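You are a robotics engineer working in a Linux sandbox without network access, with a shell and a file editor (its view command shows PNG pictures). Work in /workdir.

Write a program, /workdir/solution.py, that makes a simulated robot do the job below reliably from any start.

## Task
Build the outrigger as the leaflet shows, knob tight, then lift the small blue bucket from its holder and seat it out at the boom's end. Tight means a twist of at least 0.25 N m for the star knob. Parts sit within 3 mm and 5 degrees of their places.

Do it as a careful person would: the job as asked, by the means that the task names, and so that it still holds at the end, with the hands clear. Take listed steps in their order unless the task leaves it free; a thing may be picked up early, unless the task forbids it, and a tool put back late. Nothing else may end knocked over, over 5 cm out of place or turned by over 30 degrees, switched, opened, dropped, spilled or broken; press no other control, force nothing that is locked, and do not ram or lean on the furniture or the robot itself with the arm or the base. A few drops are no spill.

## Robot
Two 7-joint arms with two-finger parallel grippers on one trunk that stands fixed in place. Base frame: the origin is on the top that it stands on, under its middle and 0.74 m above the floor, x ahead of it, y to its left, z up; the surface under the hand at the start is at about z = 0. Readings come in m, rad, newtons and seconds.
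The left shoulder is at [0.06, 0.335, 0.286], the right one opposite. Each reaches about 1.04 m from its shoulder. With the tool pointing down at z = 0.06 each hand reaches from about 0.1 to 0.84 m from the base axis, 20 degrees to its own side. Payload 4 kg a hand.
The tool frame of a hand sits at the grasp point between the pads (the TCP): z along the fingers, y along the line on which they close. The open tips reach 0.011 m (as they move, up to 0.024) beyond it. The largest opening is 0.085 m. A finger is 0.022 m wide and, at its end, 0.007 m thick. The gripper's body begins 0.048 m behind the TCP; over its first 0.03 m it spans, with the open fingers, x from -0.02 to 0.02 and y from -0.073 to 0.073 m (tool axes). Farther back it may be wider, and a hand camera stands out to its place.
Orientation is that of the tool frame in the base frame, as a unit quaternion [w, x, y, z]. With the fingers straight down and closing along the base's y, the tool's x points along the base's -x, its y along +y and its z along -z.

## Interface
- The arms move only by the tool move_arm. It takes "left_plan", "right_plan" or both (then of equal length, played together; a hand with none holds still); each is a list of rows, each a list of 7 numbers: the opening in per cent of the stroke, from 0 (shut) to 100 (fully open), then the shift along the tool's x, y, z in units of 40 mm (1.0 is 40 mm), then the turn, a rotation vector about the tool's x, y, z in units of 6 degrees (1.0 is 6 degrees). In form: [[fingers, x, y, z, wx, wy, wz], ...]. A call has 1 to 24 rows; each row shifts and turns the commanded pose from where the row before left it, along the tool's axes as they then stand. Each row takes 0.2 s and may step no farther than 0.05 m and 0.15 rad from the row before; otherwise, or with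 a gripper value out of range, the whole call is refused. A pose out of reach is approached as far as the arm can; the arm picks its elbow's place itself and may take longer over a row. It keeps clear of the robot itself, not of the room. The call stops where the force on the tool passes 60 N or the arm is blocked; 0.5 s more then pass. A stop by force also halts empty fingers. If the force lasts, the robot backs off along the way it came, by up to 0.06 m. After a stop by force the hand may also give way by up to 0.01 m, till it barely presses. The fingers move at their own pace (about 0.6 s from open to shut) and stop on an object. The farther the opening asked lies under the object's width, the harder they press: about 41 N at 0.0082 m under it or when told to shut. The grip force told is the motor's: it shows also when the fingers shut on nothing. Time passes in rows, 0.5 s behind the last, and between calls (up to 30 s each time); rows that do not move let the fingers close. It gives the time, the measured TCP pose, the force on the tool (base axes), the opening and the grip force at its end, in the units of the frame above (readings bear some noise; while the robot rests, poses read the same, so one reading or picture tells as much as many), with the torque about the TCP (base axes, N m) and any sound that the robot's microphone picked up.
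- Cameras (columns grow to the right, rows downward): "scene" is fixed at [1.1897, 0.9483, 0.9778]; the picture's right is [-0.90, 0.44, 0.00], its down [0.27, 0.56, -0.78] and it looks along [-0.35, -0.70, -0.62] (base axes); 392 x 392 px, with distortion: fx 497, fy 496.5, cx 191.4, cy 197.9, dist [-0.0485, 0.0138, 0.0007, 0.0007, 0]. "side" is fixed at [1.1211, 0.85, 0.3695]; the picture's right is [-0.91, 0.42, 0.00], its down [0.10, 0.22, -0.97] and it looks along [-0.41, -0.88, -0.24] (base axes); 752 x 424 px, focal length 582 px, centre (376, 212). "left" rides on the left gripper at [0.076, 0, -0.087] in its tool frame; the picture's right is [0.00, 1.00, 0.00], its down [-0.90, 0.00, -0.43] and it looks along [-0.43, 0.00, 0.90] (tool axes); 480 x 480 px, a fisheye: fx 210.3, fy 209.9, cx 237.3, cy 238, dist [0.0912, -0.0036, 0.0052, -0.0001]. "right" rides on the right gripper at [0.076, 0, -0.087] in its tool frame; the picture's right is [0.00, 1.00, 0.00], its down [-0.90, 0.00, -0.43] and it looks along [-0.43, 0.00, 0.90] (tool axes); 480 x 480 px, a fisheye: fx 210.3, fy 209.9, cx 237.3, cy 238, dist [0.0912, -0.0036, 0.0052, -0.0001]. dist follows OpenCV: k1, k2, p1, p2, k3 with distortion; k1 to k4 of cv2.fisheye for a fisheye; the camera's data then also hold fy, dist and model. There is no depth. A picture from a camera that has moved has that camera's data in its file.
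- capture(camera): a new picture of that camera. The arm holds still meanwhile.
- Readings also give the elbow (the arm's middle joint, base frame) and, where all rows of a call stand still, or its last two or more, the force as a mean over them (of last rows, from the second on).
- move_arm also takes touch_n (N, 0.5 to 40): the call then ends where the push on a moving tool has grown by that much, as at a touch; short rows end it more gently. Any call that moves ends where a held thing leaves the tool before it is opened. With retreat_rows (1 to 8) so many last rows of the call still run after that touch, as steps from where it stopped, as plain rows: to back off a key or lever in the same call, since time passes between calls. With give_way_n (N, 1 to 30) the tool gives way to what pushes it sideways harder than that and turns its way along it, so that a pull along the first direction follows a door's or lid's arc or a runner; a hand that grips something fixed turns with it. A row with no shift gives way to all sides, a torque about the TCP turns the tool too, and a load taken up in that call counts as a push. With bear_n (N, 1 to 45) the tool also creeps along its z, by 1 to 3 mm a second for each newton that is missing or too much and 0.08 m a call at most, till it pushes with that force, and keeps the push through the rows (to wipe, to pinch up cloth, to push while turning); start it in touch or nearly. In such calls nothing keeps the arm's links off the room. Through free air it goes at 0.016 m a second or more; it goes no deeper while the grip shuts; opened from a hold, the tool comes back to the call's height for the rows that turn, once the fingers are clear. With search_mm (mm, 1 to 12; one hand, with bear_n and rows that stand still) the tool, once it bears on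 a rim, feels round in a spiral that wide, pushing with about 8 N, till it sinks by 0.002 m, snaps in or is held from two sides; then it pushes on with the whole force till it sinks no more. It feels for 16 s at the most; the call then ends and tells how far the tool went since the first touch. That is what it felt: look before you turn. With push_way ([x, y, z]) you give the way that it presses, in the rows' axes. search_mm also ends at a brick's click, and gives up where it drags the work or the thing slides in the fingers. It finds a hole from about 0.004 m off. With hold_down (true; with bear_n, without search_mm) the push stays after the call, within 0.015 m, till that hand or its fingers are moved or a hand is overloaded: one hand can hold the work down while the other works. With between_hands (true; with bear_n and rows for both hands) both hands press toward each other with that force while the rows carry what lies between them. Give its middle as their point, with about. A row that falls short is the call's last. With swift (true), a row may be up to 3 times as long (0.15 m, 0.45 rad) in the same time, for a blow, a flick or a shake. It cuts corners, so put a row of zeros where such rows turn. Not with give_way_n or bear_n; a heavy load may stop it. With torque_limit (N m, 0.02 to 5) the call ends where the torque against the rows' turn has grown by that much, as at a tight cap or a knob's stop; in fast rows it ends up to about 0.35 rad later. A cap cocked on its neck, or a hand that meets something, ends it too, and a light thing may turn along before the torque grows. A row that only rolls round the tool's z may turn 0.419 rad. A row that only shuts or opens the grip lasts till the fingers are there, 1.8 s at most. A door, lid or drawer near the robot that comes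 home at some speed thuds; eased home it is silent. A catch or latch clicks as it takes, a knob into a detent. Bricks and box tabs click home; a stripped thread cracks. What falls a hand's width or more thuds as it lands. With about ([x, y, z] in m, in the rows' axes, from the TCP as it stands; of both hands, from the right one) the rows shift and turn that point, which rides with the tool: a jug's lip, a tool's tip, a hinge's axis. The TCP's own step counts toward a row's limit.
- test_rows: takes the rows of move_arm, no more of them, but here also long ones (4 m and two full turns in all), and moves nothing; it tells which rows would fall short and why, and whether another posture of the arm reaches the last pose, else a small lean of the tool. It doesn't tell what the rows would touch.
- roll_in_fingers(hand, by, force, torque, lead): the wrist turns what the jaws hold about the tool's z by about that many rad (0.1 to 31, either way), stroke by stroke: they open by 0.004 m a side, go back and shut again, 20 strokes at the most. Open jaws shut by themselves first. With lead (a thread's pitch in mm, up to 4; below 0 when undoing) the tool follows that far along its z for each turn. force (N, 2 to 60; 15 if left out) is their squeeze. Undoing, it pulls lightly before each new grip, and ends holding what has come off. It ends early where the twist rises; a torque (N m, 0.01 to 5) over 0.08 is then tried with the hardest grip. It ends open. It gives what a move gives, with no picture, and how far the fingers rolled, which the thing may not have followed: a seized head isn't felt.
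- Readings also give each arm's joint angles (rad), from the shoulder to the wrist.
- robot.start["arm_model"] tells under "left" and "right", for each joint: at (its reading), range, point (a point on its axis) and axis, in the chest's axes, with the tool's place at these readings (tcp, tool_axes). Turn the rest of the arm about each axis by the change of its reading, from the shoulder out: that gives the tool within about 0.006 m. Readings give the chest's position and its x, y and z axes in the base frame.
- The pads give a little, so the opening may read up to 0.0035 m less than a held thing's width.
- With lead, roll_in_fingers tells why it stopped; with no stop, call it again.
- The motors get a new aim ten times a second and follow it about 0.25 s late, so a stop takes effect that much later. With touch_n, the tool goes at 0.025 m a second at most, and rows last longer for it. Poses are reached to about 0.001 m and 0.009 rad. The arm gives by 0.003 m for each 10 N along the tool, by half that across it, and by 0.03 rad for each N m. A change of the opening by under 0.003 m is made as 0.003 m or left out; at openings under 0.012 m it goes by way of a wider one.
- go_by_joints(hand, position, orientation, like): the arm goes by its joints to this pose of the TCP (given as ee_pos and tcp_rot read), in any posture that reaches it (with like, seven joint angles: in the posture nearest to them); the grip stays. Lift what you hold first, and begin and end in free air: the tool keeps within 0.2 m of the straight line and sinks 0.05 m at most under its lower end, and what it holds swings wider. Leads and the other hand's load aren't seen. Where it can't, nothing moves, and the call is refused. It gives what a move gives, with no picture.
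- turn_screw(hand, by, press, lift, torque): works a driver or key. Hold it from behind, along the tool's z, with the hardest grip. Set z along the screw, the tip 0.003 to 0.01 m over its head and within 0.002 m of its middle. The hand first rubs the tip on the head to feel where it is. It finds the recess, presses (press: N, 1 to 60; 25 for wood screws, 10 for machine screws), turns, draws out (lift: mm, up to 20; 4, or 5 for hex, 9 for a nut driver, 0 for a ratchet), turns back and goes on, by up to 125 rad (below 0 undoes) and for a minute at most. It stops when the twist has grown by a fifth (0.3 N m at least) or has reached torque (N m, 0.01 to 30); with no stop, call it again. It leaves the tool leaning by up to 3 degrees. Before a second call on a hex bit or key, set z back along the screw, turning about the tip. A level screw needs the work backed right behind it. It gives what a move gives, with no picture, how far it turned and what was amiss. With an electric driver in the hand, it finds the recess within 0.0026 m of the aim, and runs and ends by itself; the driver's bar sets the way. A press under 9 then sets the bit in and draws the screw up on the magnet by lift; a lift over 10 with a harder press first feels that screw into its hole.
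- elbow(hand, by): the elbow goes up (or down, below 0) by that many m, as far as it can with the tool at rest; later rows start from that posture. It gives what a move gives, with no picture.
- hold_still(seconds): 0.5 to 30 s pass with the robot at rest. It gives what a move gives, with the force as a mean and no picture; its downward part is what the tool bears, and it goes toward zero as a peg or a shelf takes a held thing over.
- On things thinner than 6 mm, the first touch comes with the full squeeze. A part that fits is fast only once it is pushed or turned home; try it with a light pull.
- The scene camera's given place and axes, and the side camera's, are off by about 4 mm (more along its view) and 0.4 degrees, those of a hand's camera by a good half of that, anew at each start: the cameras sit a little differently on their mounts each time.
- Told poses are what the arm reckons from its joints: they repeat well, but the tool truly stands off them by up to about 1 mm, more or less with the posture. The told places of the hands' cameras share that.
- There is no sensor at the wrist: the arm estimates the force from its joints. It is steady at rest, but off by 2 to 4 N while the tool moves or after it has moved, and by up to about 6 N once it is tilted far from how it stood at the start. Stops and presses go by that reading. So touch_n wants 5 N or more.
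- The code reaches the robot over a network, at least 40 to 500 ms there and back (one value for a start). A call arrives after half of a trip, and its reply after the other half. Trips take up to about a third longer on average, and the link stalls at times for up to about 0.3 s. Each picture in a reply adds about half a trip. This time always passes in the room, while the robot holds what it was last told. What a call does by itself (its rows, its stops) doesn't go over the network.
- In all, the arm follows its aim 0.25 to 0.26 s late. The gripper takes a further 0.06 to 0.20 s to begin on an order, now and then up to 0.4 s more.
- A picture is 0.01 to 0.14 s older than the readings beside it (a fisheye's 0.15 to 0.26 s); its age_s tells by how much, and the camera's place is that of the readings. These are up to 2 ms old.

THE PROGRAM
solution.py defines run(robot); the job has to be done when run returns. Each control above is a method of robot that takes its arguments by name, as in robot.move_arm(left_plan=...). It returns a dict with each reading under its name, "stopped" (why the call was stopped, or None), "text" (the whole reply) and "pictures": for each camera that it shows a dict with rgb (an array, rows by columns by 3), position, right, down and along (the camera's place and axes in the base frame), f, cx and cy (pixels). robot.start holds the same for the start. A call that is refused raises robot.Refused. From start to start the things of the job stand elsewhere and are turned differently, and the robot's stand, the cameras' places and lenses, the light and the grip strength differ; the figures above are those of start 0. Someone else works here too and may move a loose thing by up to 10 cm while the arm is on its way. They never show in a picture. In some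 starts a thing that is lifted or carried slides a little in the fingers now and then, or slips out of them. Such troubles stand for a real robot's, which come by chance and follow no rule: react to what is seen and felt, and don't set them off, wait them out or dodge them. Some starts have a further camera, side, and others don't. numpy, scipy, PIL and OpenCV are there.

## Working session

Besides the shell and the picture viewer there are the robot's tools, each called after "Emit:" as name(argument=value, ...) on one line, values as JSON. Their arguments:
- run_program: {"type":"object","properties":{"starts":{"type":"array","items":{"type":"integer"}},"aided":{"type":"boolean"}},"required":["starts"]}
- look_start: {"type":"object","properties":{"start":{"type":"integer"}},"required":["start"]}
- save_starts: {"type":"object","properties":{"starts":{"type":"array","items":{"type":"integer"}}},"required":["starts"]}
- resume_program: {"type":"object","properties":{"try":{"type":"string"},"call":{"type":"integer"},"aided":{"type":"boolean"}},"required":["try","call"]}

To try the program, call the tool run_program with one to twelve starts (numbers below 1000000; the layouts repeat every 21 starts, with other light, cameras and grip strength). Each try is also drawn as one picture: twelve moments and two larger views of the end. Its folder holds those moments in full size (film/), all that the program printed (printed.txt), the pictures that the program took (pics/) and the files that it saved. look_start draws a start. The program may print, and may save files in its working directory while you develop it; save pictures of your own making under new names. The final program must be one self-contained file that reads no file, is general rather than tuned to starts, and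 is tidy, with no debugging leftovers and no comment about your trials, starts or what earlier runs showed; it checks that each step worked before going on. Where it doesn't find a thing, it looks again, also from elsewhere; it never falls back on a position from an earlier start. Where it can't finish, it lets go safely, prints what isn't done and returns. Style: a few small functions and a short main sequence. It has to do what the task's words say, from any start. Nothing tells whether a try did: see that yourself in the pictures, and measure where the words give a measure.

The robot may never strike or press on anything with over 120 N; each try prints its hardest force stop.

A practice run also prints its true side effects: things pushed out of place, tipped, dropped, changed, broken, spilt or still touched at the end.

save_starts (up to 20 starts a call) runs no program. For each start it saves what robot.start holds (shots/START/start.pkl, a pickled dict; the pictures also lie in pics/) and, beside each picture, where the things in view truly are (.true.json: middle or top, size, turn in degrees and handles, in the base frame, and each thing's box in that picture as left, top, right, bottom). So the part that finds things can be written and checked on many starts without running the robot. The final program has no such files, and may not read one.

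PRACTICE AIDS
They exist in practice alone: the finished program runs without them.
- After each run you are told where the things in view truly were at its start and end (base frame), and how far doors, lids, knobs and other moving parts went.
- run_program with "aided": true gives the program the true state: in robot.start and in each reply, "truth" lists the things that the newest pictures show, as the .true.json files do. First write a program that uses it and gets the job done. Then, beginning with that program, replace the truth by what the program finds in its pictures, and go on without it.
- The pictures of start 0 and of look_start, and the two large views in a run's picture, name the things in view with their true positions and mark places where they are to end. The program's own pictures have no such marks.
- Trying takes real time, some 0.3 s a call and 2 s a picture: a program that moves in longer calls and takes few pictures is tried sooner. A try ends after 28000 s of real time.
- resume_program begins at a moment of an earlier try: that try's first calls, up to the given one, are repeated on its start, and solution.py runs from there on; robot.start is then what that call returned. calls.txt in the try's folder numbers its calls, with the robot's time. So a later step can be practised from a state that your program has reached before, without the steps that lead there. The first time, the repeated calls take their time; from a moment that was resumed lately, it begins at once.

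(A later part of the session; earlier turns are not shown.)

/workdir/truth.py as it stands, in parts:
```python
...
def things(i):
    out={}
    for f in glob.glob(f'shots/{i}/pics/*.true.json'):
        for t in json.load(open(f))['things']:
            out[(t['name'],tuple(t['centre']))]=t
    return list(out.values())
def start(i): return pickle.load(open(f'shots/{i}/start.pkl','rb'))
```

View /workdir/v/a.png

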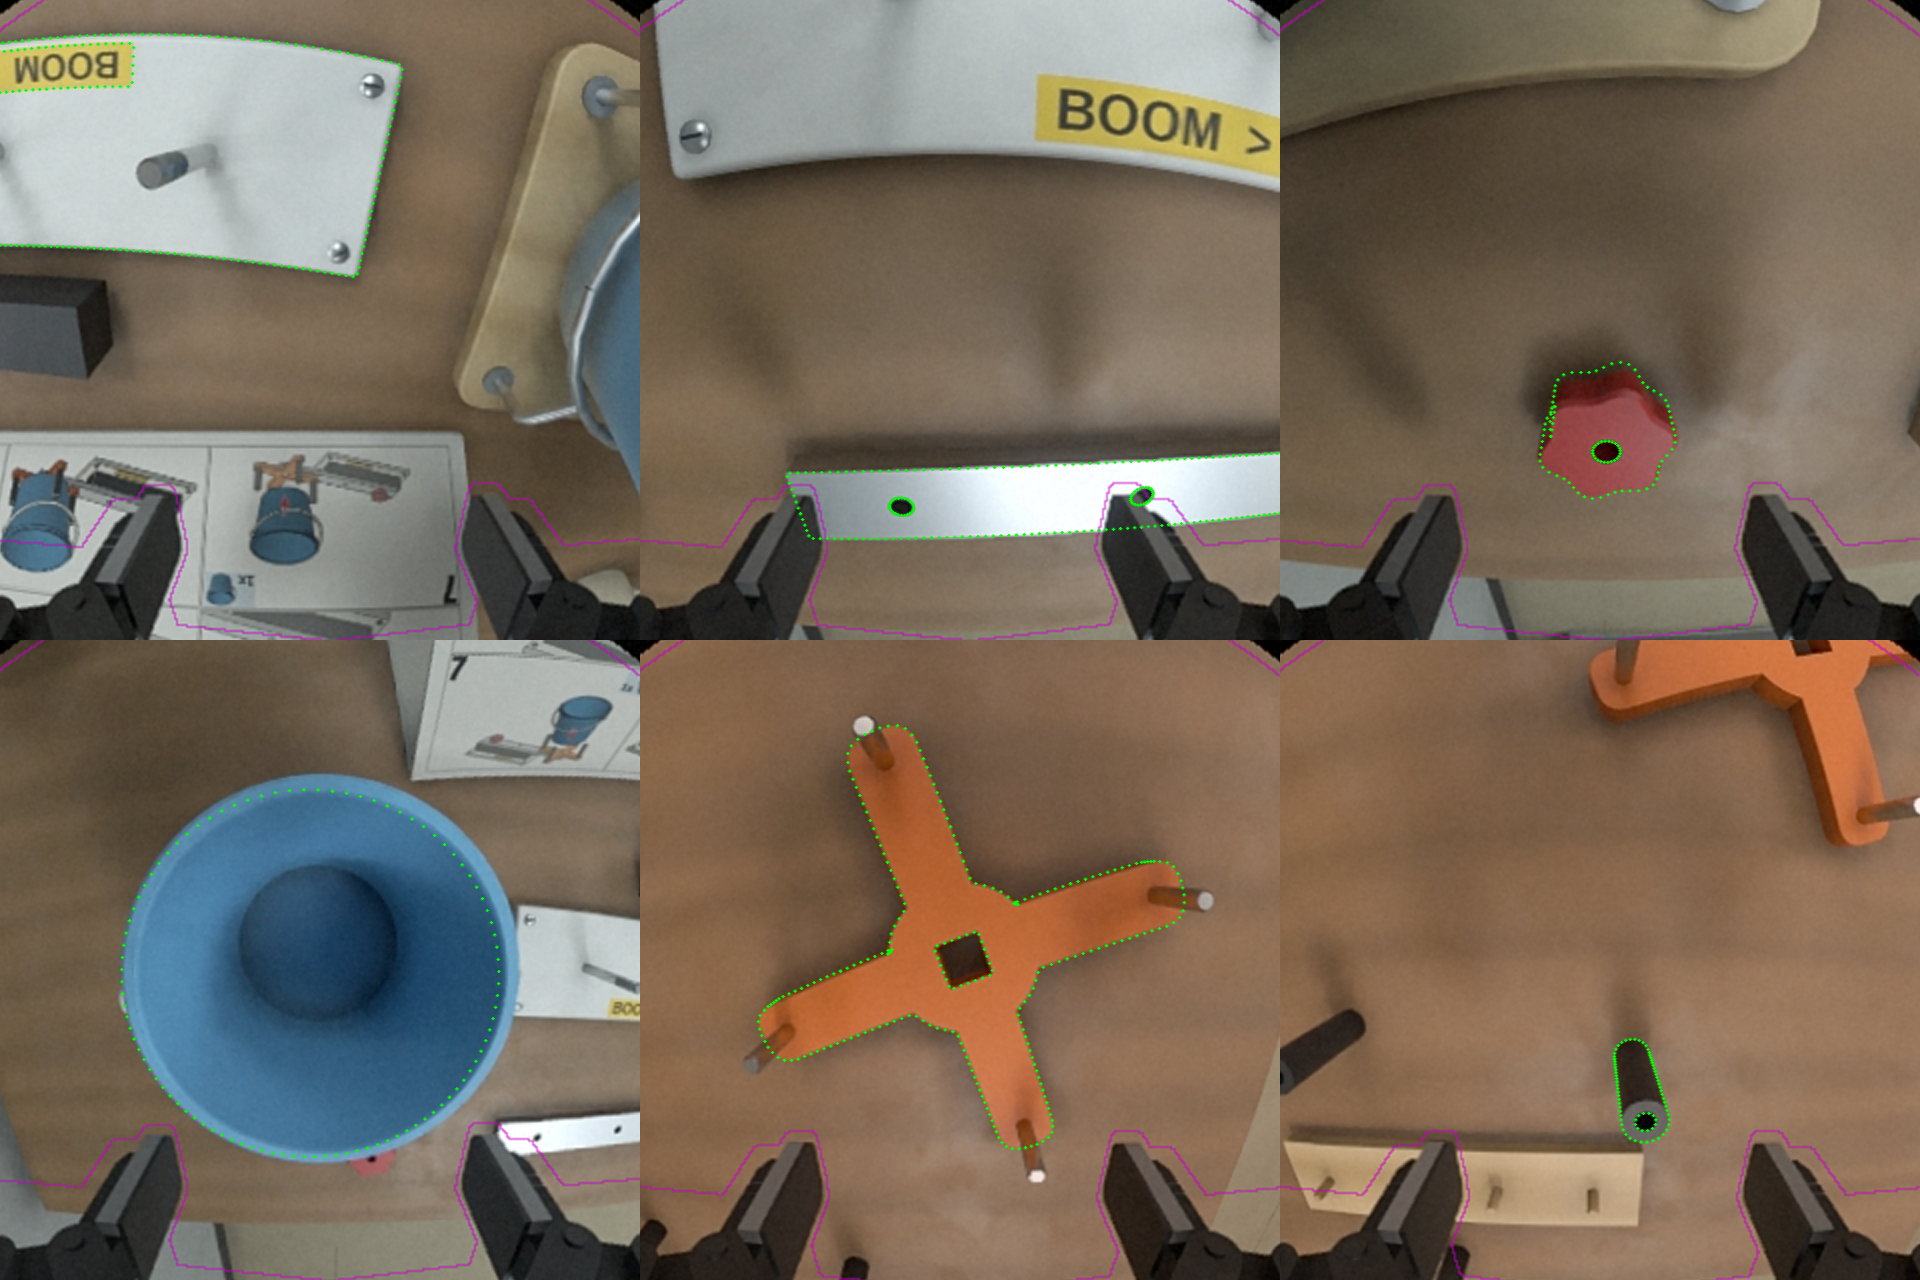

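```bash
cd /workdir && ls -la . src v runs | head -120 && cat src/a_geom.py src/b_shapes.py src/c_view.py
```

```text
.:
total 116
drwxr-xr-x  9 agent agent 4096 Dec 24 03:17 .
drwxr-xr-x 22 root  root  4096 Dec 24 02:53 ..
drwxr-xr-x  2 agent agent 4096 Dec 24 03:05 __pycache__
-rw-r--r--  1 agent agent  977 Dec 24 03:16 cam.py
-rw-r--r--  1 agent agent 1025 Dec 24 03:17 dev.py
-rw-r--r--  1 agent agent 3875 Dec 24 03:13 fitlib.py
-rw-r--r--  1 agent agent  656 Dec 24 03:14 grip0.npy
-rw-r--r--  1 agent agent  656 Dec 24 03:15 grip1.npy
-rw-r--r--  1 agent agent  608 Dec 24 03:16 grip2.npy
-rw-r--r--  1 agent agent 3968 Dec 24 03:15 gripX.npy
-rw-r--r--  1 agent agent 3968 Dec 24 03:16 gripX2.npy
-rw-r--r--  1 agent agent  176 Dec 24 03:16 he0_right.npy
-rw-r--r--  1 agent agent  689 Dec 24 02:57 mont.py
drwxr-xr-x  2 agent agent 4096 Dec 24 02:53 pics
drwxr-xr-x  7 agent agent 4096 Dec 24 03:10 runs
drwxr-xr-x 42 agent agent 4096 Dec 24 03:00 shots
-rw-r--r--  1 agent agent 1812 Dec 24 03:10 solution.py
drwxr-xr-x  2 agent agent 4096 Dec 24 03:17 src
drwxr-xr-x  3 agent agent 4096 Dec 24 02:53 start0
-rw-r--r--  1 agent agent  885 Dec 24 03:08 t1.py
-rw-r--r--  1 agent agent 1473 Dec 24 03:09 t2.py
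-rw-r--r--  1 agent agent  543 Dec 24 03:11 t3.py
-rw-r--r--  1 agent agent 2380 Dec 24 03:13 t4.py
-rw-r--r--  1 agent agent 1483 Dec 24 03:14 t5.py
-rw-r--r--  1 agent agent 3202 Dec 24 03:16 t6.py
-rw-r--r--  1 agent agent 1642 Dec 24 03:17 t7.py
-rw-r--r--  1 agent agent  315 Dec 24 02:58 truth.py
drwxr-xr-x  2 agent agent 4096 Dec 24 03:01 v
-rw-r--r--  1 agent agent 2216 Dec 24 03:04 xlib.py

runs:
total 28
drwxr-xr-x 7 agent agent 4096 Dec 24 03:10 .
drwxr-xr-x 9 agent agent 4096 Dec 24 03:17 ..
drwxr-xr-x 3 agent agent 4096 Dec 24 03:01 003_start10
drwxr-xr-x 4 agent agent 4096 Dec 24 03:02 004_start0
drwxr-xr-x 4 agent agent 4096 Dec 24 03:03 005_start0
drwxr-xr-x 4 agent agent 4096 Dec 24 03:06 006_start0
drwxr-xr-x 4 agent agent 4096 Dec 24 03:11 007_start0

src:
total 28
drwxr-xr-x 2 agent agent 4096 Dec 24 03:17 .
drwxr-xr-x 9 agent agent 4096 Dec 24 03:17 ..
-rw-r--r-- 1 agent agent 1127 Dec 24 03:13 a_geom.py
-rw-r--r-- 1 agent agent 5630 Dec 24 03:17 b_shapes.py
-rw-r--r-- 1 agent agent 5043 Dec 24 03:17 c_view.py

v:
total 14868
drwxr-xr-x 2 agent agent    4096 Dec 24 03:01 .
drwxr-xr-x 9 agent agent    4096 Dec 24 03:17 ..
-rw-r--r-- 1 agent agent 2582988 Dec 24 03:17 a.png
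-rw-r--r-- 1 agent agent 2577208 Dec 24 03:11 b.png
-rw-r--r-- 1 agent agent 1897960 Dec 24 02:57 r0.png
-rw-r--r-- 1 agent agent 4629281 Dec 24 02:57 scenes.png
-rw-r--r-- 1 agent agent 3515964 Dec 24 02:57 sides.png
import cv2
import numpy as np
from scipy.spatial.transform import Rotation

UP = np.array([0.0, 0.0, 1.0])
inv = np.linalg.inv


def frame(x=0.0, y=0.0, z=0.0, yaw=0.0, pitch=0.0, roll=0.0):
    """A 4x4 pose from a place (m) and turns about z, y and x (degrees)."""
    pose = np.eye(4)
    pose[:3, :3] = Rotation.from_euler("ZYX", [yaw, pitch, roll], degrees=True).as_matrix()
    pose[:3, 3] = x, y, z
    return pose


def nudge(step):
    """A 4x4 pose from a shift and a rotation vector."""
    pose = np.eye(4)
    pose[:3, :3] = Rotation.from_rotvec(step[3:]).as_matrix()
    pose[:3, 3] = step[:3]
    return pose


def difference(a, b):
    """The shift and rotation vector that lead from pose a to pose b, in a's axes."""
    step = inv(a) @ b
    return np.r_[step[:3, 3], Rotation.from_matrix(step[:3, :3]).as_rotvec()]


def apply(pose, points):
    return points @ np.swapaxes(pose[..., :3, :3], -1, -2) + (pose[..., None, :3, 3] if pose.ndim > 2 else pose[:3, 3])


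def heading(pose):
    return np.degrees(np.arctan2(pose[1, 0], pose[0, 0]))


def length(vectors):
    return np.linalg.norm(vectors, axis=-1)
def polygon(corners, z, step=0.003):
    """Points all round a polygon at height z."""
    corners = np.array(corners, float)
    sides = [np.linspace(a, b, max(1, round(length(b - a) / step)), endpoint=False)
             for a, b in zip(corners, np.roll(corners, -1, 0))]
    return np.insert(np.vstack(sides), 2, z, axis=1)


def rectangle(x, y, long, wide, z):
    return polygon(np.array([(-1, -1), (1, -1), (1, 1), (-1, 1)]) * (long / 2, wide / 2) + (x, y), z)


def circle(x, y, radius, z, count=24):
    angle = np.arange(count) * 2 * np.pi / count
    return np.c_[x + radius * np.cos(angle), y + radius * np.sin(angle), np.full(count, z)]


def prism(top, foot=0.0):
    return top, top * (1, 1, 0) + foot * UP


def segments(loop):
    return np.stack([loop, np.roll(loop, -1, 0)], 1)


def silhouette(top, bottom, eye):
    """The outline of a solid with these two rims, as short segments."""
    facing = (np.cross(bottom - top, np.roll(top, -1, 0) - top) * (eye - top)).sum(1) > 0
    above, below = eye[2] > top[0, 2], eye[2] < bottom[0, 2]
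    lines = [segments(top)[facing != above][:, ::1 if above else -1],
             segments(bottom)[facing != below][:, ::-1 if below else 1]]
    for k in np.flatnonzero(facing != np.roll(facing, 1)):
        side = segments(np.linspace(top[k], bottom[k], int(length(top[k] - bottom[k]) / 0.003) + 2))[:-1]
        lines.append(side if facing[k] else side[:, ::-1])
    return np.vstack(lines)


class Shape:
    """A rigid thing: its solids (top rim, bottom rim), and the edges that show in pictures.

    Each edge is a solid or a flat loop, with a tint: the mix of red, green and blue that is
    larger inside it than outside (all zero: any change of colour counts)."""

    def __init__(self, solids, edges):
        self.solids, self.edges = solids, edges

    def outline(self, eye):
        lines = [silhouette(*edge, eye) if isinstance(edge, tuple) else segments(edge) for edge, _ in self.edges]
        return np.vstack(lines), np.repeat([tint for _, tint in self.edges], [len(line) for line in lines], 0)


ANY, DARK, PALE = (0, 0, 0), (-0.7, -0.5, -0.3), (0, 0.4, 0.9)
RED, YELLOW, BLUE = (1.2, -1.2, 0), (0.5, 0.5, -1), (-0.8, 0, 0.8)
PIN_RADIUS = 0.0745
PINS = [(PIN_RADIUS, 0), (0, PIN_RADIUS), (-PIN_RADIUS, 0), (0, -PIN_RADIUS)]


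def make_shapes():
    """The things of the job, each with its origin in the middle of its underside."""
    plate = prism(rectangle(0, 0, 0.219, 0.083, 0.012))
    studs = [prism(circle(-0.045, 0, 0.004, 0.079)), prism(circle(0.045, 0, 0.004, 0.0595))]
    riser = prism(rectangle(0, 0, 0.19, 0.036, 0.032))
    boom = prism(rectangle(0, 0, 0.31, 0.034, 0.012))
    lobes = 0.0182 + 0.0018 * np.cos(np.arange(48) * np.pi / 4)
    knob = prism(circle(0, 0, lobes, 0.018, 48))
    arm = np.array([(0.0247, -0.012, 0), (0.077, -0.012, 0), (0.0827, -0.0097, 0), (0.085, -0.004, 0), (0.085, 0.004, 0),
                    (0.0827, 0.0097, 0), (0.077, 0.012, 0), (0.0247, 0.012, 0), (0.0195, 0.0195, 0)])
    cross = prism(polygon(np.vstack([apply(frame(yaw=yaw), arm)[:, :2] for yaw in (0, 90, 180, 270)]), 0.014))
    sleeve = prism(circle(0, 0, 0.008, 0.058))
    bucket = circle(0, 0, 0.0745, 0.136, 96), circle(0, 0, 0.056, 0, 96)
    return {
        "plate": Shape([plate, *studs], [(plate[0], PALE), (rectangle(0.02, -0.0305, 0.07, 0.0155, 0.012), YELLOW)]),
        "riser": Shape([riser], [(riser, DARK)] + [(circle(x, 0, 0.0045, 0.032), DARK) for x in (-0.045, 0.045)]),
        "boom": Shape([boom, prism(rectangle(0.135, 0, 0.016, 0.016, 0.025))],
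                      [(boom[0], ANY)] + [(circle(x, 0, 0.0045, 0.012), DARK) for x in (-0.115, -0.025)]),
        "knob": Shape([knob], [(knob, RED), (circle(0, 0, 0.004, 0.018), DARK)]),
        "cross": Shape([cross] + [prism(circle(x, y, 0.003, 0.048, 8)) for x, y in PINS],
                       [(cross, RED), (rectangle(0, 0, 0.0166, 0.0166, 0.014), DARK)]),
        "sleeve": Shape([sleeve], [(sleeve, DARK), (circle(0, 0, 0.0036, 0.058, 12), DARK)]),
        "bucket": Shape([bucket], [(bucket, BLUE)]),
    }


SHAPES = make_shapes()

# Straight edges of the open gripper's outline in its own camera (tool frame, mm; one half).
JAW_EDGES = np.array([
    [11.0, -47.34, 7.73, 11.0, -41.44, 7.41], [8.67, -42.6, 11.21, -8.23, -42.6, 11.37],
    [-11.0, -42.6, 6.38, -11.0, -42.6, -21.16], [6.86, -55.95, -22.36, 6.96, -55.79, -2.42],
    [12.31, -69.54, -69.72, 12.02, -73.42, -41.86], [16.68, -30.34, -47.59, 16.6, -20.63, -58.92],
    [17.21, -28.14, -68.35, 17.19, -37.51, -57.35], [-11.43, -58.44, -64.63, -11.37, -61.61, -39.83],
    [10.5, -12.24, -48.26, 10.26, -6.99, -48.22], [8.05, -37.36, -73.95, 8.19, -31.24, -65.58]]) / 1000
CAMERA_MOUNT = frame(0.0757, 0, -0.0867, pitch=-25.48) @ frame(yaw=90)


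class Jaws:
    def outline(self, eye):
        half = np.vstack([segments(np.linspace(edge[3:], edge[:3], 9))[:-1] for edge in JAW_EDGES])
        lines = np.vstack([half, half[:, ::-1] * (1, -1, 1)])
        return lines, np.tile(DARK, (len(lines), 1))


def tip_reach(width):
    """How far the finger tips stand out beyond the TCP at this opening."""
    return np.sqrt(0.057 ** 2 - (width / 2 - 0.0056) ** 2) - 0.0325


def finger_boxes(width):
    """Boxes (half x, y from, y to, z from, z to) round one half of the gripper, in the tool frame."""
    tip, y = tip_reach(width), width / 2
    return [(0.011, y, y + 0.007, tip - 0.008, tip), (0.011, y, y + 0.0135, tip - 0.038, tip - 0.008),
            (0.018, max(y - 0.008, 0), y + 0.03, tip - 0.056, tip - 0.036),
            (0.02, 0, 0.064 + width / 8, -0.1, min(tip - 0.056, -0.046))]
class View:
    """A picture with the pose of its camera and a mask of what is hidden in it."""

    def __init__(self, picture, pose=None):
        self.picture = picture
        self.rgb = cv2.GaussianBlur(picture["rgb"].astype(np.float32), (0, 0), 0.6)
        self.pose = pose
        if pose is None:
            self.pose = np.eye(4)
            self.pose[:3] = np.array([picture[key] for key in ("right", "down", "along", "position")]).T
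        self.clear = np.ones(self.rgb.shape[:2], np.float32)
        if picture.get("model") == "fisheye":
            rows, columns = np.indices(self.clear.shape)
            self.clear[np.hypot(columns - picture["cx"], rows - picture["cy"]) > 258] = 0

    def pixels(self, points):
        picture = self.picture
        x, y, z = np.moveaxis(apply(inv(self.pose), points), -1, 0)
        off = np.hypot(x, y) + 1e-9
        angle = np.arctan2(off, z)
        k = picture.get("dist", np.zeros(4))
        if picture.get("model") == "fisheye":
            radius = angle * np.polyval([*k[::-1], 1], angle ** 2)
        else:
            slope = np.tan(np.minimum(angle, 0.9))
            radius = slope * np.polyval([k[1], k[0], 1], slope ** 2)
        return np.stack([picture["f"] * x / off * radius + picture["cx"] - 0.5,
                         picture.get("fy", picture["f"]) * y / off * radius + picture["cy"] - 0.5], -1)

    def hide(self, points):
        """Masks the convex body with these points on its edges."""
        hull = cv2.convexHull(self.pixels(points).clip(-2000, 2000).astype(np.int32))
        cv2.fillConvexPoly(self.clear, hull, 0)
        cv2.polylines(self.clear, [hull], True, 0, 3)

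    def hide_gripper(self, tool, width):
        for half, y0, y1, z0, z1 in finger_boxes(width):
            for side in (-1, 1):
                rim = rectangle(0, side * (y0 + y1) / 2, 2 * half, y1 - y0, z1)
                self.hide(apply(tool, np.vstack(prism(rim, z0))))


def sample(image, pixels, how=cv2.INTER_LINEAR):
    pixels = np.atleast_3d(pixels) if pixels.ndim > 2 else pixels[None]
    return cv2.remap(image, pixels.astype(np.float32), None, how)


def edge_offsets(view, where, outward, tint, reach):
    """How many pixels outward of each point the picture's edge lies, and how clear it is (0 to 1)."""
    steps = np.arange(-reach - 1, reach + 1.1, 0.25)
    line = where[:, None] + steps[:, None] * outward[:, None]
    across = outward[:, None, ::-1] * (1, -1)
    colours = sum(sample(view.rgb, line + k * across, cv2.INTER_CUBIC) for k in (-1, 0, 1)) / 3
    change = colours[:, :-4] - colours[:, 4:]
    strength = np.where(tint.any(1)[:, None], (change * tint[:, None]).sum(2), length(change))
    before, here, after = strength[:, :-2], strength[:, 1:-1], strength[:, 2:]
    peaks = np.where((here >= before) & (here > after), here, 0)
    best = np.arange(len(where)), np.argmax(np.minimum(peaks, 60) * np.exp(-(steps[3:-3] / reach) ** 2), 1)
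    fine = 0.125 * (before - after)[best] / np.minimum((before - 2 * here + after)[best], -1e-3)
    return steps[3:-3][best[1]] + fine.clip(-0.25, 0.25), ((peaks[best] - 3) / 12).clip(0, 1)


def fit(view, shape, pose, spread, reaches=(6, 4, 2.5, 1.5)):
    """Lays a shape's edges on those of a picture, from a pose known to within spread (m, rad).

    Gives the pose and the share of the outline in view that was found there."""
    step, spread = np.zeros(6), np.array(spread, float)
    for reach in reaches:
        now = pose @ nudge(step)
        lines, tint = shape.outline(apply(inv(now), view.pose[:3, 3]))
        ends = view.pixels(apply(now, lines))
        shown = sample(view.clear, ends.mean(1))[0] > 0.99
        if shown.sum() < 10:
            return pose, 0.0
        lines, tint, ends = lines[shown], tint[shown], ends[shown]
        where, along = ends.mean(1), ends[:, 1] - ends[:, 0]
        outward = along[:, ::-1] * (-1, 1) / (length(along)[:, None] + 1e-9)
        offset, clarity = edge_offsets(view, where, outward, tint, reach)
        moved = [view.pixels(apply(pose @ nudge(step + 1e-5 * axis), lines)).mean(1) for axis in np.eye(6)]
        slopes = ((moved - where) * outward).sum(2).T / 1e-5
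        change = np.zeros(6)
        for tolerance in np.array([1, 0.5, 0.3, 0.2, 0.2]) * reach:
            weight = 4 * clarity / (1 + ((offset - slopes @ change) / tolerance) ** 2)
            change = np.linalg.solve(slopes.T @ (slopes * weight[:, None]) + np.diag(spread ** -2),
                                     slopes.T @ (weight * offset) - step / spread ** 2)
        step += change
    return pose @ nudge(step), np.mean((clarity > 0.1) & (abs(offset - slopes @ change) < 0.7))


def camera_mount(picture):
    """Where a hand's camera truly sits in the tool frame, from the open jaws in its picture."""
    view = View(picture, np.eye(4))
    tries = [fit(view, Jaws(), inv(CAMERA_MOUNT @ frame(z=z)), [0.003] * 6, (9, 6, 4, 2.5, 1.5))
             for z in (-0.004, 0, 0.004)]
    tool, share = max(tries, key=lambda found: found[1])
    return inv(tool), share
```

```bash
cd /workdir && cat dev.py xlib.py truth.py mont.py t2.py solution.py
```

```text
import pickle, sys, time, glob
for f in sorted(glob.glob('/workdir/src/[a-c]_*.py')): exec(compile(open(f).read(), f, 'exec'))
np.set_printoptions(precision=2,suppress=True,linewidth=200)
def draw(view, items, scale=3, crop=None, gamma=0.8):
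    im=(255*(view.picture['rgb'][...,::-1]/255.)**gamma).astype(np.uint8)
    im=im.copy(); edge=cv2.morphologyEx((view.clear>0).astype(np.uint8),cv2.MORPH_GRADIENT,np.ones((2,2)))>0
    im[edge]=(im[edge]*0.5+[100,0,100]).astype(np.uint8)
    im=cv2.resize(im,None,fx=scale,fy=scale,interpolation=cv2.INTER_CUBIC)
    for shape,pose in items:
        lines,_=shape.outline(apply(inv(pose),view.pose[:3,3]))
        for p in view.pixels(apply(pose,lines)).mean(1):
            cv2.circle(im,tuple(np.round(((p+.5)*scale-.5)*8).clip(-1e5,1e5).astype(int).tolist()),8,(0,255,0),-1,cv2.LINE_AA,3)
    if crop: im=im[crop[1]*scale:crop[3]*scale,crop[0]*scale:crop[2]*scale]
    return im
def mm(d): return np.r_[d[:3]*1000,np.degrees(d[3:])]
def P(T): return mm(difference(np.eye(4),T))
import numpy as np, pickle, os, sys, time
from scipy.spatial.transform import Rotation as Rot
LOG = None
def log(*a):
    with open('log.txt', 'a') as f: print(*a, file=f)
def pose(r, hand):
    q = r[hand + '_tcp_rot']
    return np.array(r[hand + '_ee_pos'], float), Rot.from_quat([q[1], q[2], q[3], q[0]]).as_matrix()
def down(yaw, pitch=0):
    return Rot.from_euler('z', yaw, degrees=True).as_matrix() @ np.diag([-1., 1, -1]) @ Rot.from_euler('y', pitch, degrees=True).as_matrix()
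class Arm:
    def __init__(s, robot, hand):
        s.robot, s.hand, s.r, s.g = robot, hand, robot.start, 100
        s.shots = []
    def rows(s, p, R, step=0.04):
        p0, R0 = pose(s.r, s.hand)
        p = np.array(p, float)
        w = Rot.from_matrix(R0.T @ R).as_rotvec()
        n = int(max(1, np.ceil(np.linalg.norm(p - p0) / step), np.ceil(np.linalg.norm(w) / 0.14)))
        rows = []
        for k in range(n):
            Rk = R0 @ Rot.from_rotvec(w * k / n).as_matrix()
            rows.append([s.g, *map(float, Rk.T @ (p - p0) / n / 0.04), *map(float, np.degrees(w / n) / 6)])
        return rows
    def move(s, rows, **kw):
        s.r = s.robot.move_arm(**{s.hand + '_plan': rows}, **kw)
        return s.r
    def go(s, p, R=None, step=0.04, **kw):
        if R is None: R = pose(s.r, s.hand)[1]
        rows = s.rows(p, R, step)
        for k in range(0, len(rows), 24): s.move(rows[k:k + 24], **kw)
        p1, R1 = pose(s.r, s.hand)
        log('go', np.round(p, 4), 'err', np.round((p1 - p) * 1000, 1), np.round(np.degrees(Rot.from_matrix(R1 @ R.T).as_rotvec()), 2), s.r['stopped'], s.r[s.hand + '_joint angles'], 'F', s.r[s.hand + '_force'], 'w', s.r[s.hand + '_gripper_width'])
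    def grip(s, g):
        s.g = g
        s.move([[g, 0, 0, 0, 0, 0, 0]])
        log('grip', g, s.r[s.hand + '_gripper_width'], s.r[s.hand + '_grip_force'], s.r[s.hand + '_force'], s.r['stopped'])
    def cap(s, tag=''):
        r = s.robot.capture(camera=s.hand)
        s.shots.append(dict(tag=tag, pic=r['pictures'][s.hand], pose=pose(s.r, s.hand), width=s.r[s.hand + '_gripper_width'], q=s.r[s.hand + '_joint angles'], truth=r.get('truth')))
        pickle.dump(s.shots, open(s.hand + '.pkl', 'wb'))
        return r
import json, glob, pickle, numpy as np
def things(i):
    out={}
    for f in glob.glob(f'shots/{i}/pics/*.true.json'):
        for t in json.load(open(f))['things']:
            out[(t['name'],tuple(t['centre']))]=t
    return list(out.values())
def start(i): return pickle.load(open(f'shots/{i}/start.pkl','rb'))
import sys, cv2, numpy as np
def mont(files, cols, out, scale=1.0, labels=None):
    ims=[cv2.imread(f) if isinstance(f,str) else f for f in files]
    h=max(i.shape[0] for i in ims); w=max(i.shape[1] for i in ims)
    rows=(len(ims)+cols-1)//cols
    M=np.zeros((rows*h,cols*w,3),np.uint8)
    for k,i in enumerate(ims):
        i=i.copy()
        if i.ndim==2: i=cv2.cvtColor(i,cv2.COLOR_GRAY2BGR)
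        if labels: cv2.putText(i,str(labels[k]),(5,18),0,0.6,(0,255,255),2)
        M[k//cols*h:k//cols*h+i.shape[0],k%cols*w:k%cols*w+i.shape[1]]=i
    if scale!=1: M=cv2.resize(M,None,fx=scale,fy=scale,interpolation=cv2.INTER_CUBIC if scale>1 else cv2.INTER_AREA)
    cv2.imwrite(out,M)
import re, numpy as np
from truth import *
from xlib import down
from scipy.spatial.transform import Rotation as Rot
s=start(0)
def mk(hand):
    m=s['arm_model'][hand]
    at=np.array(m['at']); pt=np.array(m['point'])+s['chest position']; ax=np.array(m['axis']); ax/=np.linalg.norm(ax,axis=1)[:,None]
    tcp=np.array(m['tcp'])+s['chest position']; R0=np.array(m['tool_axes']).T
    def fk(q):
        R=np.eye(3); t=np.zeros(3); P=[];A=[]
        for i in range(7):
            P.append(R@pt[i]+t); A.append(R@ax[i])
            Ri=Rot.from_rotvec(ax[i]*(q[i]-at[i])).as_matrix()
            t=R@(pt[i]-Ri@pt[i])+t; R=R@Ri
        p=R@tcp+t; P=np.array(P);A=np.array(A)
        return p,R@R0,np.vstack([np.cross(A,p-P).T,A.T]),P
    return fk
fk=mk('right')
L=[l for l in open('runs/006_start0/log.txt')][:29]
Q=[np.array(s['right_joint angles'])]+[np.array(eval(re.search(r'None (\[.*?\])',l).group(1))) for l in L]
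G=[np.array(re.search(r'go \[(.*?)\]',l).group(1).split(),float)+np.array(re.search(r'err \[(.*?)\]',l).group(1).split(),float)/1000 for l in L]
for k in range(1,len(Q)):
    p0,R0,_,_=fk(Q[k-1]); p1,R1,_,P=fk(Q[k]); q=Q[k-1].copy()
    w=Rot.from_matrix(R1@R0.T).as_rotvec()
    for u in list(np.linspace(0,1,30))+[1,1]:
        p,R,J,_=fk(q)
        e=np.r_[p0+(p1-p0)*u-p,Rot.from_matrix(Rot.from_rotvec(w*u).as_matrix()@R0@R.T).as_rotvec()]
        q+=np.linalg.pinv(J)@e
    print(k,np.round((p1-G[k-1])*1000,1),np.round(q-Q[k],2),np.round(P[3],2))
import sys; sys.path.insert(0, '/workdir')
from xlib import *
def run(robot):
    b = Arm(robot, 'left')
    for yaw in (0, 90, 179):
        d = np.array([np.cos(np.radians(yaw)), np.sin(np.radians(yaw)), 0])
        b.go(np.array([0.529, 0.314, 0.08]) + 0.05 * d, down(yaw)); b.cap('cross')
        b.go(np.array([0.69, 0.24, 0.09]) + 0.02 * d, down(yaw)); b.cap('sleeve')
    b.go([0.6, 0.25, 0.12], down(90))
    def show(tag):
        p, R = pose(b.r, 'left')
        log(tag, np.round((p - [0.6, 0.25, 0.12]) * 1000, 1), np.round(np.degrees(Rot.from_matrix(R @ down(90).T).as_rotvec()), 2), b.r['left_force'], b.r['t'])
    for k in range(3): b.move([[100, 0, 0, 0, 0, 0, 0]]); show('zero')
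    for k in range(6): b.move([[100, 0.3 / 40, 0, 0, 0, 0, 0]]); show('x+0.3')
    for k in range(6): b.move([[100, -0.3 / 40, 0, 0, 0, 0, 0]]); show('x-0.3')
    for k in range(4): b.move([[100, 0, 0.5 / 40, 0, 0, 0, 0]]); show('y+0.5')
    for k in range(4): b.move([[100, 0, 0, 0, 0, 0.2 / 6, 0]]); show('ry+0.2')
    for k in range(4): b.go([0.6, 0.25, 0.12], down(90))
    for k in range(3): b.move([[100, 0, 0, 0.25, 0, 0, 0]], touch_n=6); show('z+10 touch')
    for k in range(3): b.move([[100, 0, 0, -0.25, 0, 0, 0]]); show('z-10')
    b.go([0.6, 0.2, 0.12], down(0))
    b.go([0.6, 0.15, 0.12], down(0))
    a = Arm(robot, 'right')
    a.go([0.62, -0.2, 0.3], down(0))
    a.go([0.62, -0.25, 0.2], down(-100))
    a.go([0.62, -0.25, 0.2], down(-200))
    a.go([0.62, -0.2, 0.2], down(-270))
    a.go([0.62, -0.08, 0.16], down(-270, -35))
    for g in (100, 50, 20):
        b.grip(g); a.cap('gripx'); a.shots[-1]['other'] = pose(b.r, 'left')
    b.go([0.6, 0.15, 0.12], down(90))
    for g in (100, 70, 50, 20, 0):
        b.grip(g); a.cap('gripy'); a.shots[-1]['other'] = pose(b.r, 'left')
    a.cap('x')
```

```bash
cd /workdir && cat > ls_truth.py <<'E'
from truth import *
import sys
for i in map(int,sys.argv[1:]):
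    print('--',i)
    for t in things(i):
        print({k:v for k,v in t.items() if k not in ('box',)})
E
python ls_truth.py 0; ls runs/006_start0 runs/006_start0/pics | head -60; python -c "
from truth import *
s=start(0); print(s.keys()); print(s['arm_model']['left']); print(s['text'][:1500])"
```

```text
-- 0
{'name': 'riser block', 'centre': [0.528, -0.121, 0.016], 'size': [0.19, 0.036, 0.032], 'yaw': 89.0, 'tilt': 0, 'foot_top_z': [0.0, 0.032]}
{'name': 'boom', 'centre': [0.755, -0.159, 0.013], 'size': [0.31, 0.034, 0.025], 'yaw': 93.0, 'tilt': 0, 'foot_top_z': [0.0, 0.025]}
{'name': 'carrier cross', 'centre': [0.529, 0.314, 0.024], 'size': [0.17, 0.17, 0.048], 'yaw': -159.0, 'tilt': 0, 'foot_top_z': [0.0, 0.048]}
{'name': 'small bucket', 'centre': [0.596, -0.473, 0.082], 'size': [0.162, 0.159, 0.136], 'yaw': 93.0, 'tilt': 0, 'foot_top_z': [0.014, 0.15]}
{'name': 'guide sleeve', 'centre': [0.854, -0.022, 0.029], 'size': [0.016, 0.015, 0.058], 'yaw': -43.0, 'tilt': 0, 'foot_top_z': [0.0, 0.058]}
{'name': 'guide sleeve', 'centre': [0.843, 0.149, 0.029], 'size': [0.016, 0.015, 0.058], 'yaw': -10.0, 'tilt': 0, 'foot_top_z': [0.0, 0.058]}
{'name': 'guide sleeve', 'centre': [0.691, 0.119, 0.029], 'size': [0.016, 0.015, 0.058], 'yaw': -63.0, 'tilt': 0, 'foot_top_z': [0.0, 0.058]}
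{'name': 'guide sleeve', 'centre': [0.708, 0.253, 0.029], 'size': [0.016, 0.015, 0.058], 'yaw': -96.0, 'tilt': 0, 'foot_top_z': [0.0, 0.058]}
{'name': 'star knob', 'centre': [0.773, -0.427, 0.009], 'size': [0.04, 0.04, 0.018], 'yaw': -78.0, 'tilt': 0, 'foot_top_z': [0.0, 0.018]}
{'name': 'outrigger leaflet', 'centre': [0.356, -0.217, 0.133], 'size': [0.42, 0.193, 0.265], 'yaw': 99.0, 'tilt': 0, 'foot_top_z': [0.0, 0.265]}
{'name': 'small bucket handle', 'centre': [0.65, -0.47, 0.109], 'handles': [[0.682, -0.469, 0.094]], 'moves': 'turns', 'axis': [0.04, -1.0, 0.0], 'pivot': [0.596, -0.473, 0.134], 'now': -25.0, 'shut_open': [-25.0, 205.0]}
{'name': 'small bucket holder', 'centre': [0.596, -0.473, 0.03], 'size': [0.17, 0.17, 0.059], 'yaw': 93.0, 'tilt': 0, 'foot_top_z': [0.0, 0.059]}
{'name': 'calculator', 'centre': [0.31, 0.35, 0.01], 'size': [0.1, 0.145, 0.02], 'yaw': 104.0, 'tilt': 0, 'foot_top_z': [0.0, 0.02]}
runs/006_start0:
calls.txt
film
film.png
left.pkl
log.txt
pics
printed.txt
right.pkl
solution.py

runs/006_start0/pics:
000_left.json
000_left.png
000_right.json
000_right.png
000_scene.json
000_scene.png
000_side.json
000_side.png
005_right.json
005_right.png
007_right.json
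007_right.png
009_right.json
009_right.png
012_right.json
012_right.png
014_right.json
014_right.png
016_right.json
016_right.png
019_right.json
019_right.png
021_right.json
021_right.png
023_right.json
023_right.png
025_right.json
025_right.png
029_right.json
029_right.png
032_right.json
032_right.png
035_right.json
035_right.png
038_right.json
038_right.png
041_right.json
041_right.png
043_right.json
043_right.png
046_right.json
046_right.png
049_right.json
049_right.png
053_right.json
053_right.png
056_right.json
056_right.png
dict_keys(['stopped', 'text', 't', 'left_ee_pos', 'left_tcp_rot', 'left_force', 'left_moment', 'left_gripper_width', 'left_grip_force', 'left_joint angles', 'left_elbow', 'right_ee_pos', 'right_tcp_rot', 'right_force', 'right_moment', 'right_gripper_width', 'right_grip_force', 'right_joint angles', 'right_elbow', 'chest position', 'chest axes', 'pictures', 'arm_model'])
{'at': [0.00873, 0.22829, -0.49829, 1.42297, 0.10873, 1.51844, 2.63807], 'range': [[-3.05433, 3.05433], [-2.19911, 2.19911], [-3.05433, 3.05433], [0.03491, 2.53073], [-3.05433, 3.05433], [-2.04204, 2.04204], [-3.05433, 3.05433]], 'point': [[0.06, 0.33, -0.1283], [0.06, 0.3354, 0.0], [0.1077, 0.3413, 0.205], [0.1523, 0.3353, 0.4106], [0.3317, 0.2296, 0.4002], [0.4244, 0.1786, 0.3946], [0.4242, 0.1785, 0.2271]], 'axis': [[0.0, 0.0, -1.0], [0.0087, 1.0, 0.0], [0.2263, -0.002, 0.9741], [0.4732, 0.8743, -0.1082], [0.8754, -0.4804, -0.0531], [0.4811, 0.8767, 0.0003], [-0.0005, 0.0006, -1.0]], 'slides': [False, False, False, False, False, False, False], 'tcp': [0.4241, 0.1786, 0.0851], 'tool_axes': [[-1.0, -0.0016, 0.0005], [-0.0016, 1.0, 0.0006], [-0.0005, 0.0006, -1.0]]}
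t: 0.0
left_ee_pos: [0.4241, 0.1785, 0.3707]
left_tcp_rot: [0.0, -0.001, 1.0, 0.0]
left_force: [0.0, 0.0, 0.0]
left_moment: [0.0, 0.0, 0.0]
left_gripper_width: 0.0853
left_grip_force: 0.1
left_joint angles: [0.009, 0.229, -0.499, 1.422, 0.108, 1.518, 2.637]
left_elbow: [0.152, 0.335, 0.6961]
right_ee_pos: [0.4985, -0.2162, 0.3019]
right_tcp_rot: [0.001, -0.001, 1.0, 0.0]
right_force: [0.0, 0.0, 0.0]
right_moment: [0.0, 0.0, 0.0]
right_gripper_width: 0.0853
right_grip_force: 0.1
right_joint angles: [-0.358, 0.539, -1.023, 1.414, 0.459, 1.438, 2.484]
right_elbow: [0.2551, -0.4121, 0.65]
chest position: [-0.0002, 0.0001, 0.2858]
chest axes: [[1.0, 0.0, 0.0], [0.0, 1.0, 0.0], [0.0, 0.0, 1.0]]
```

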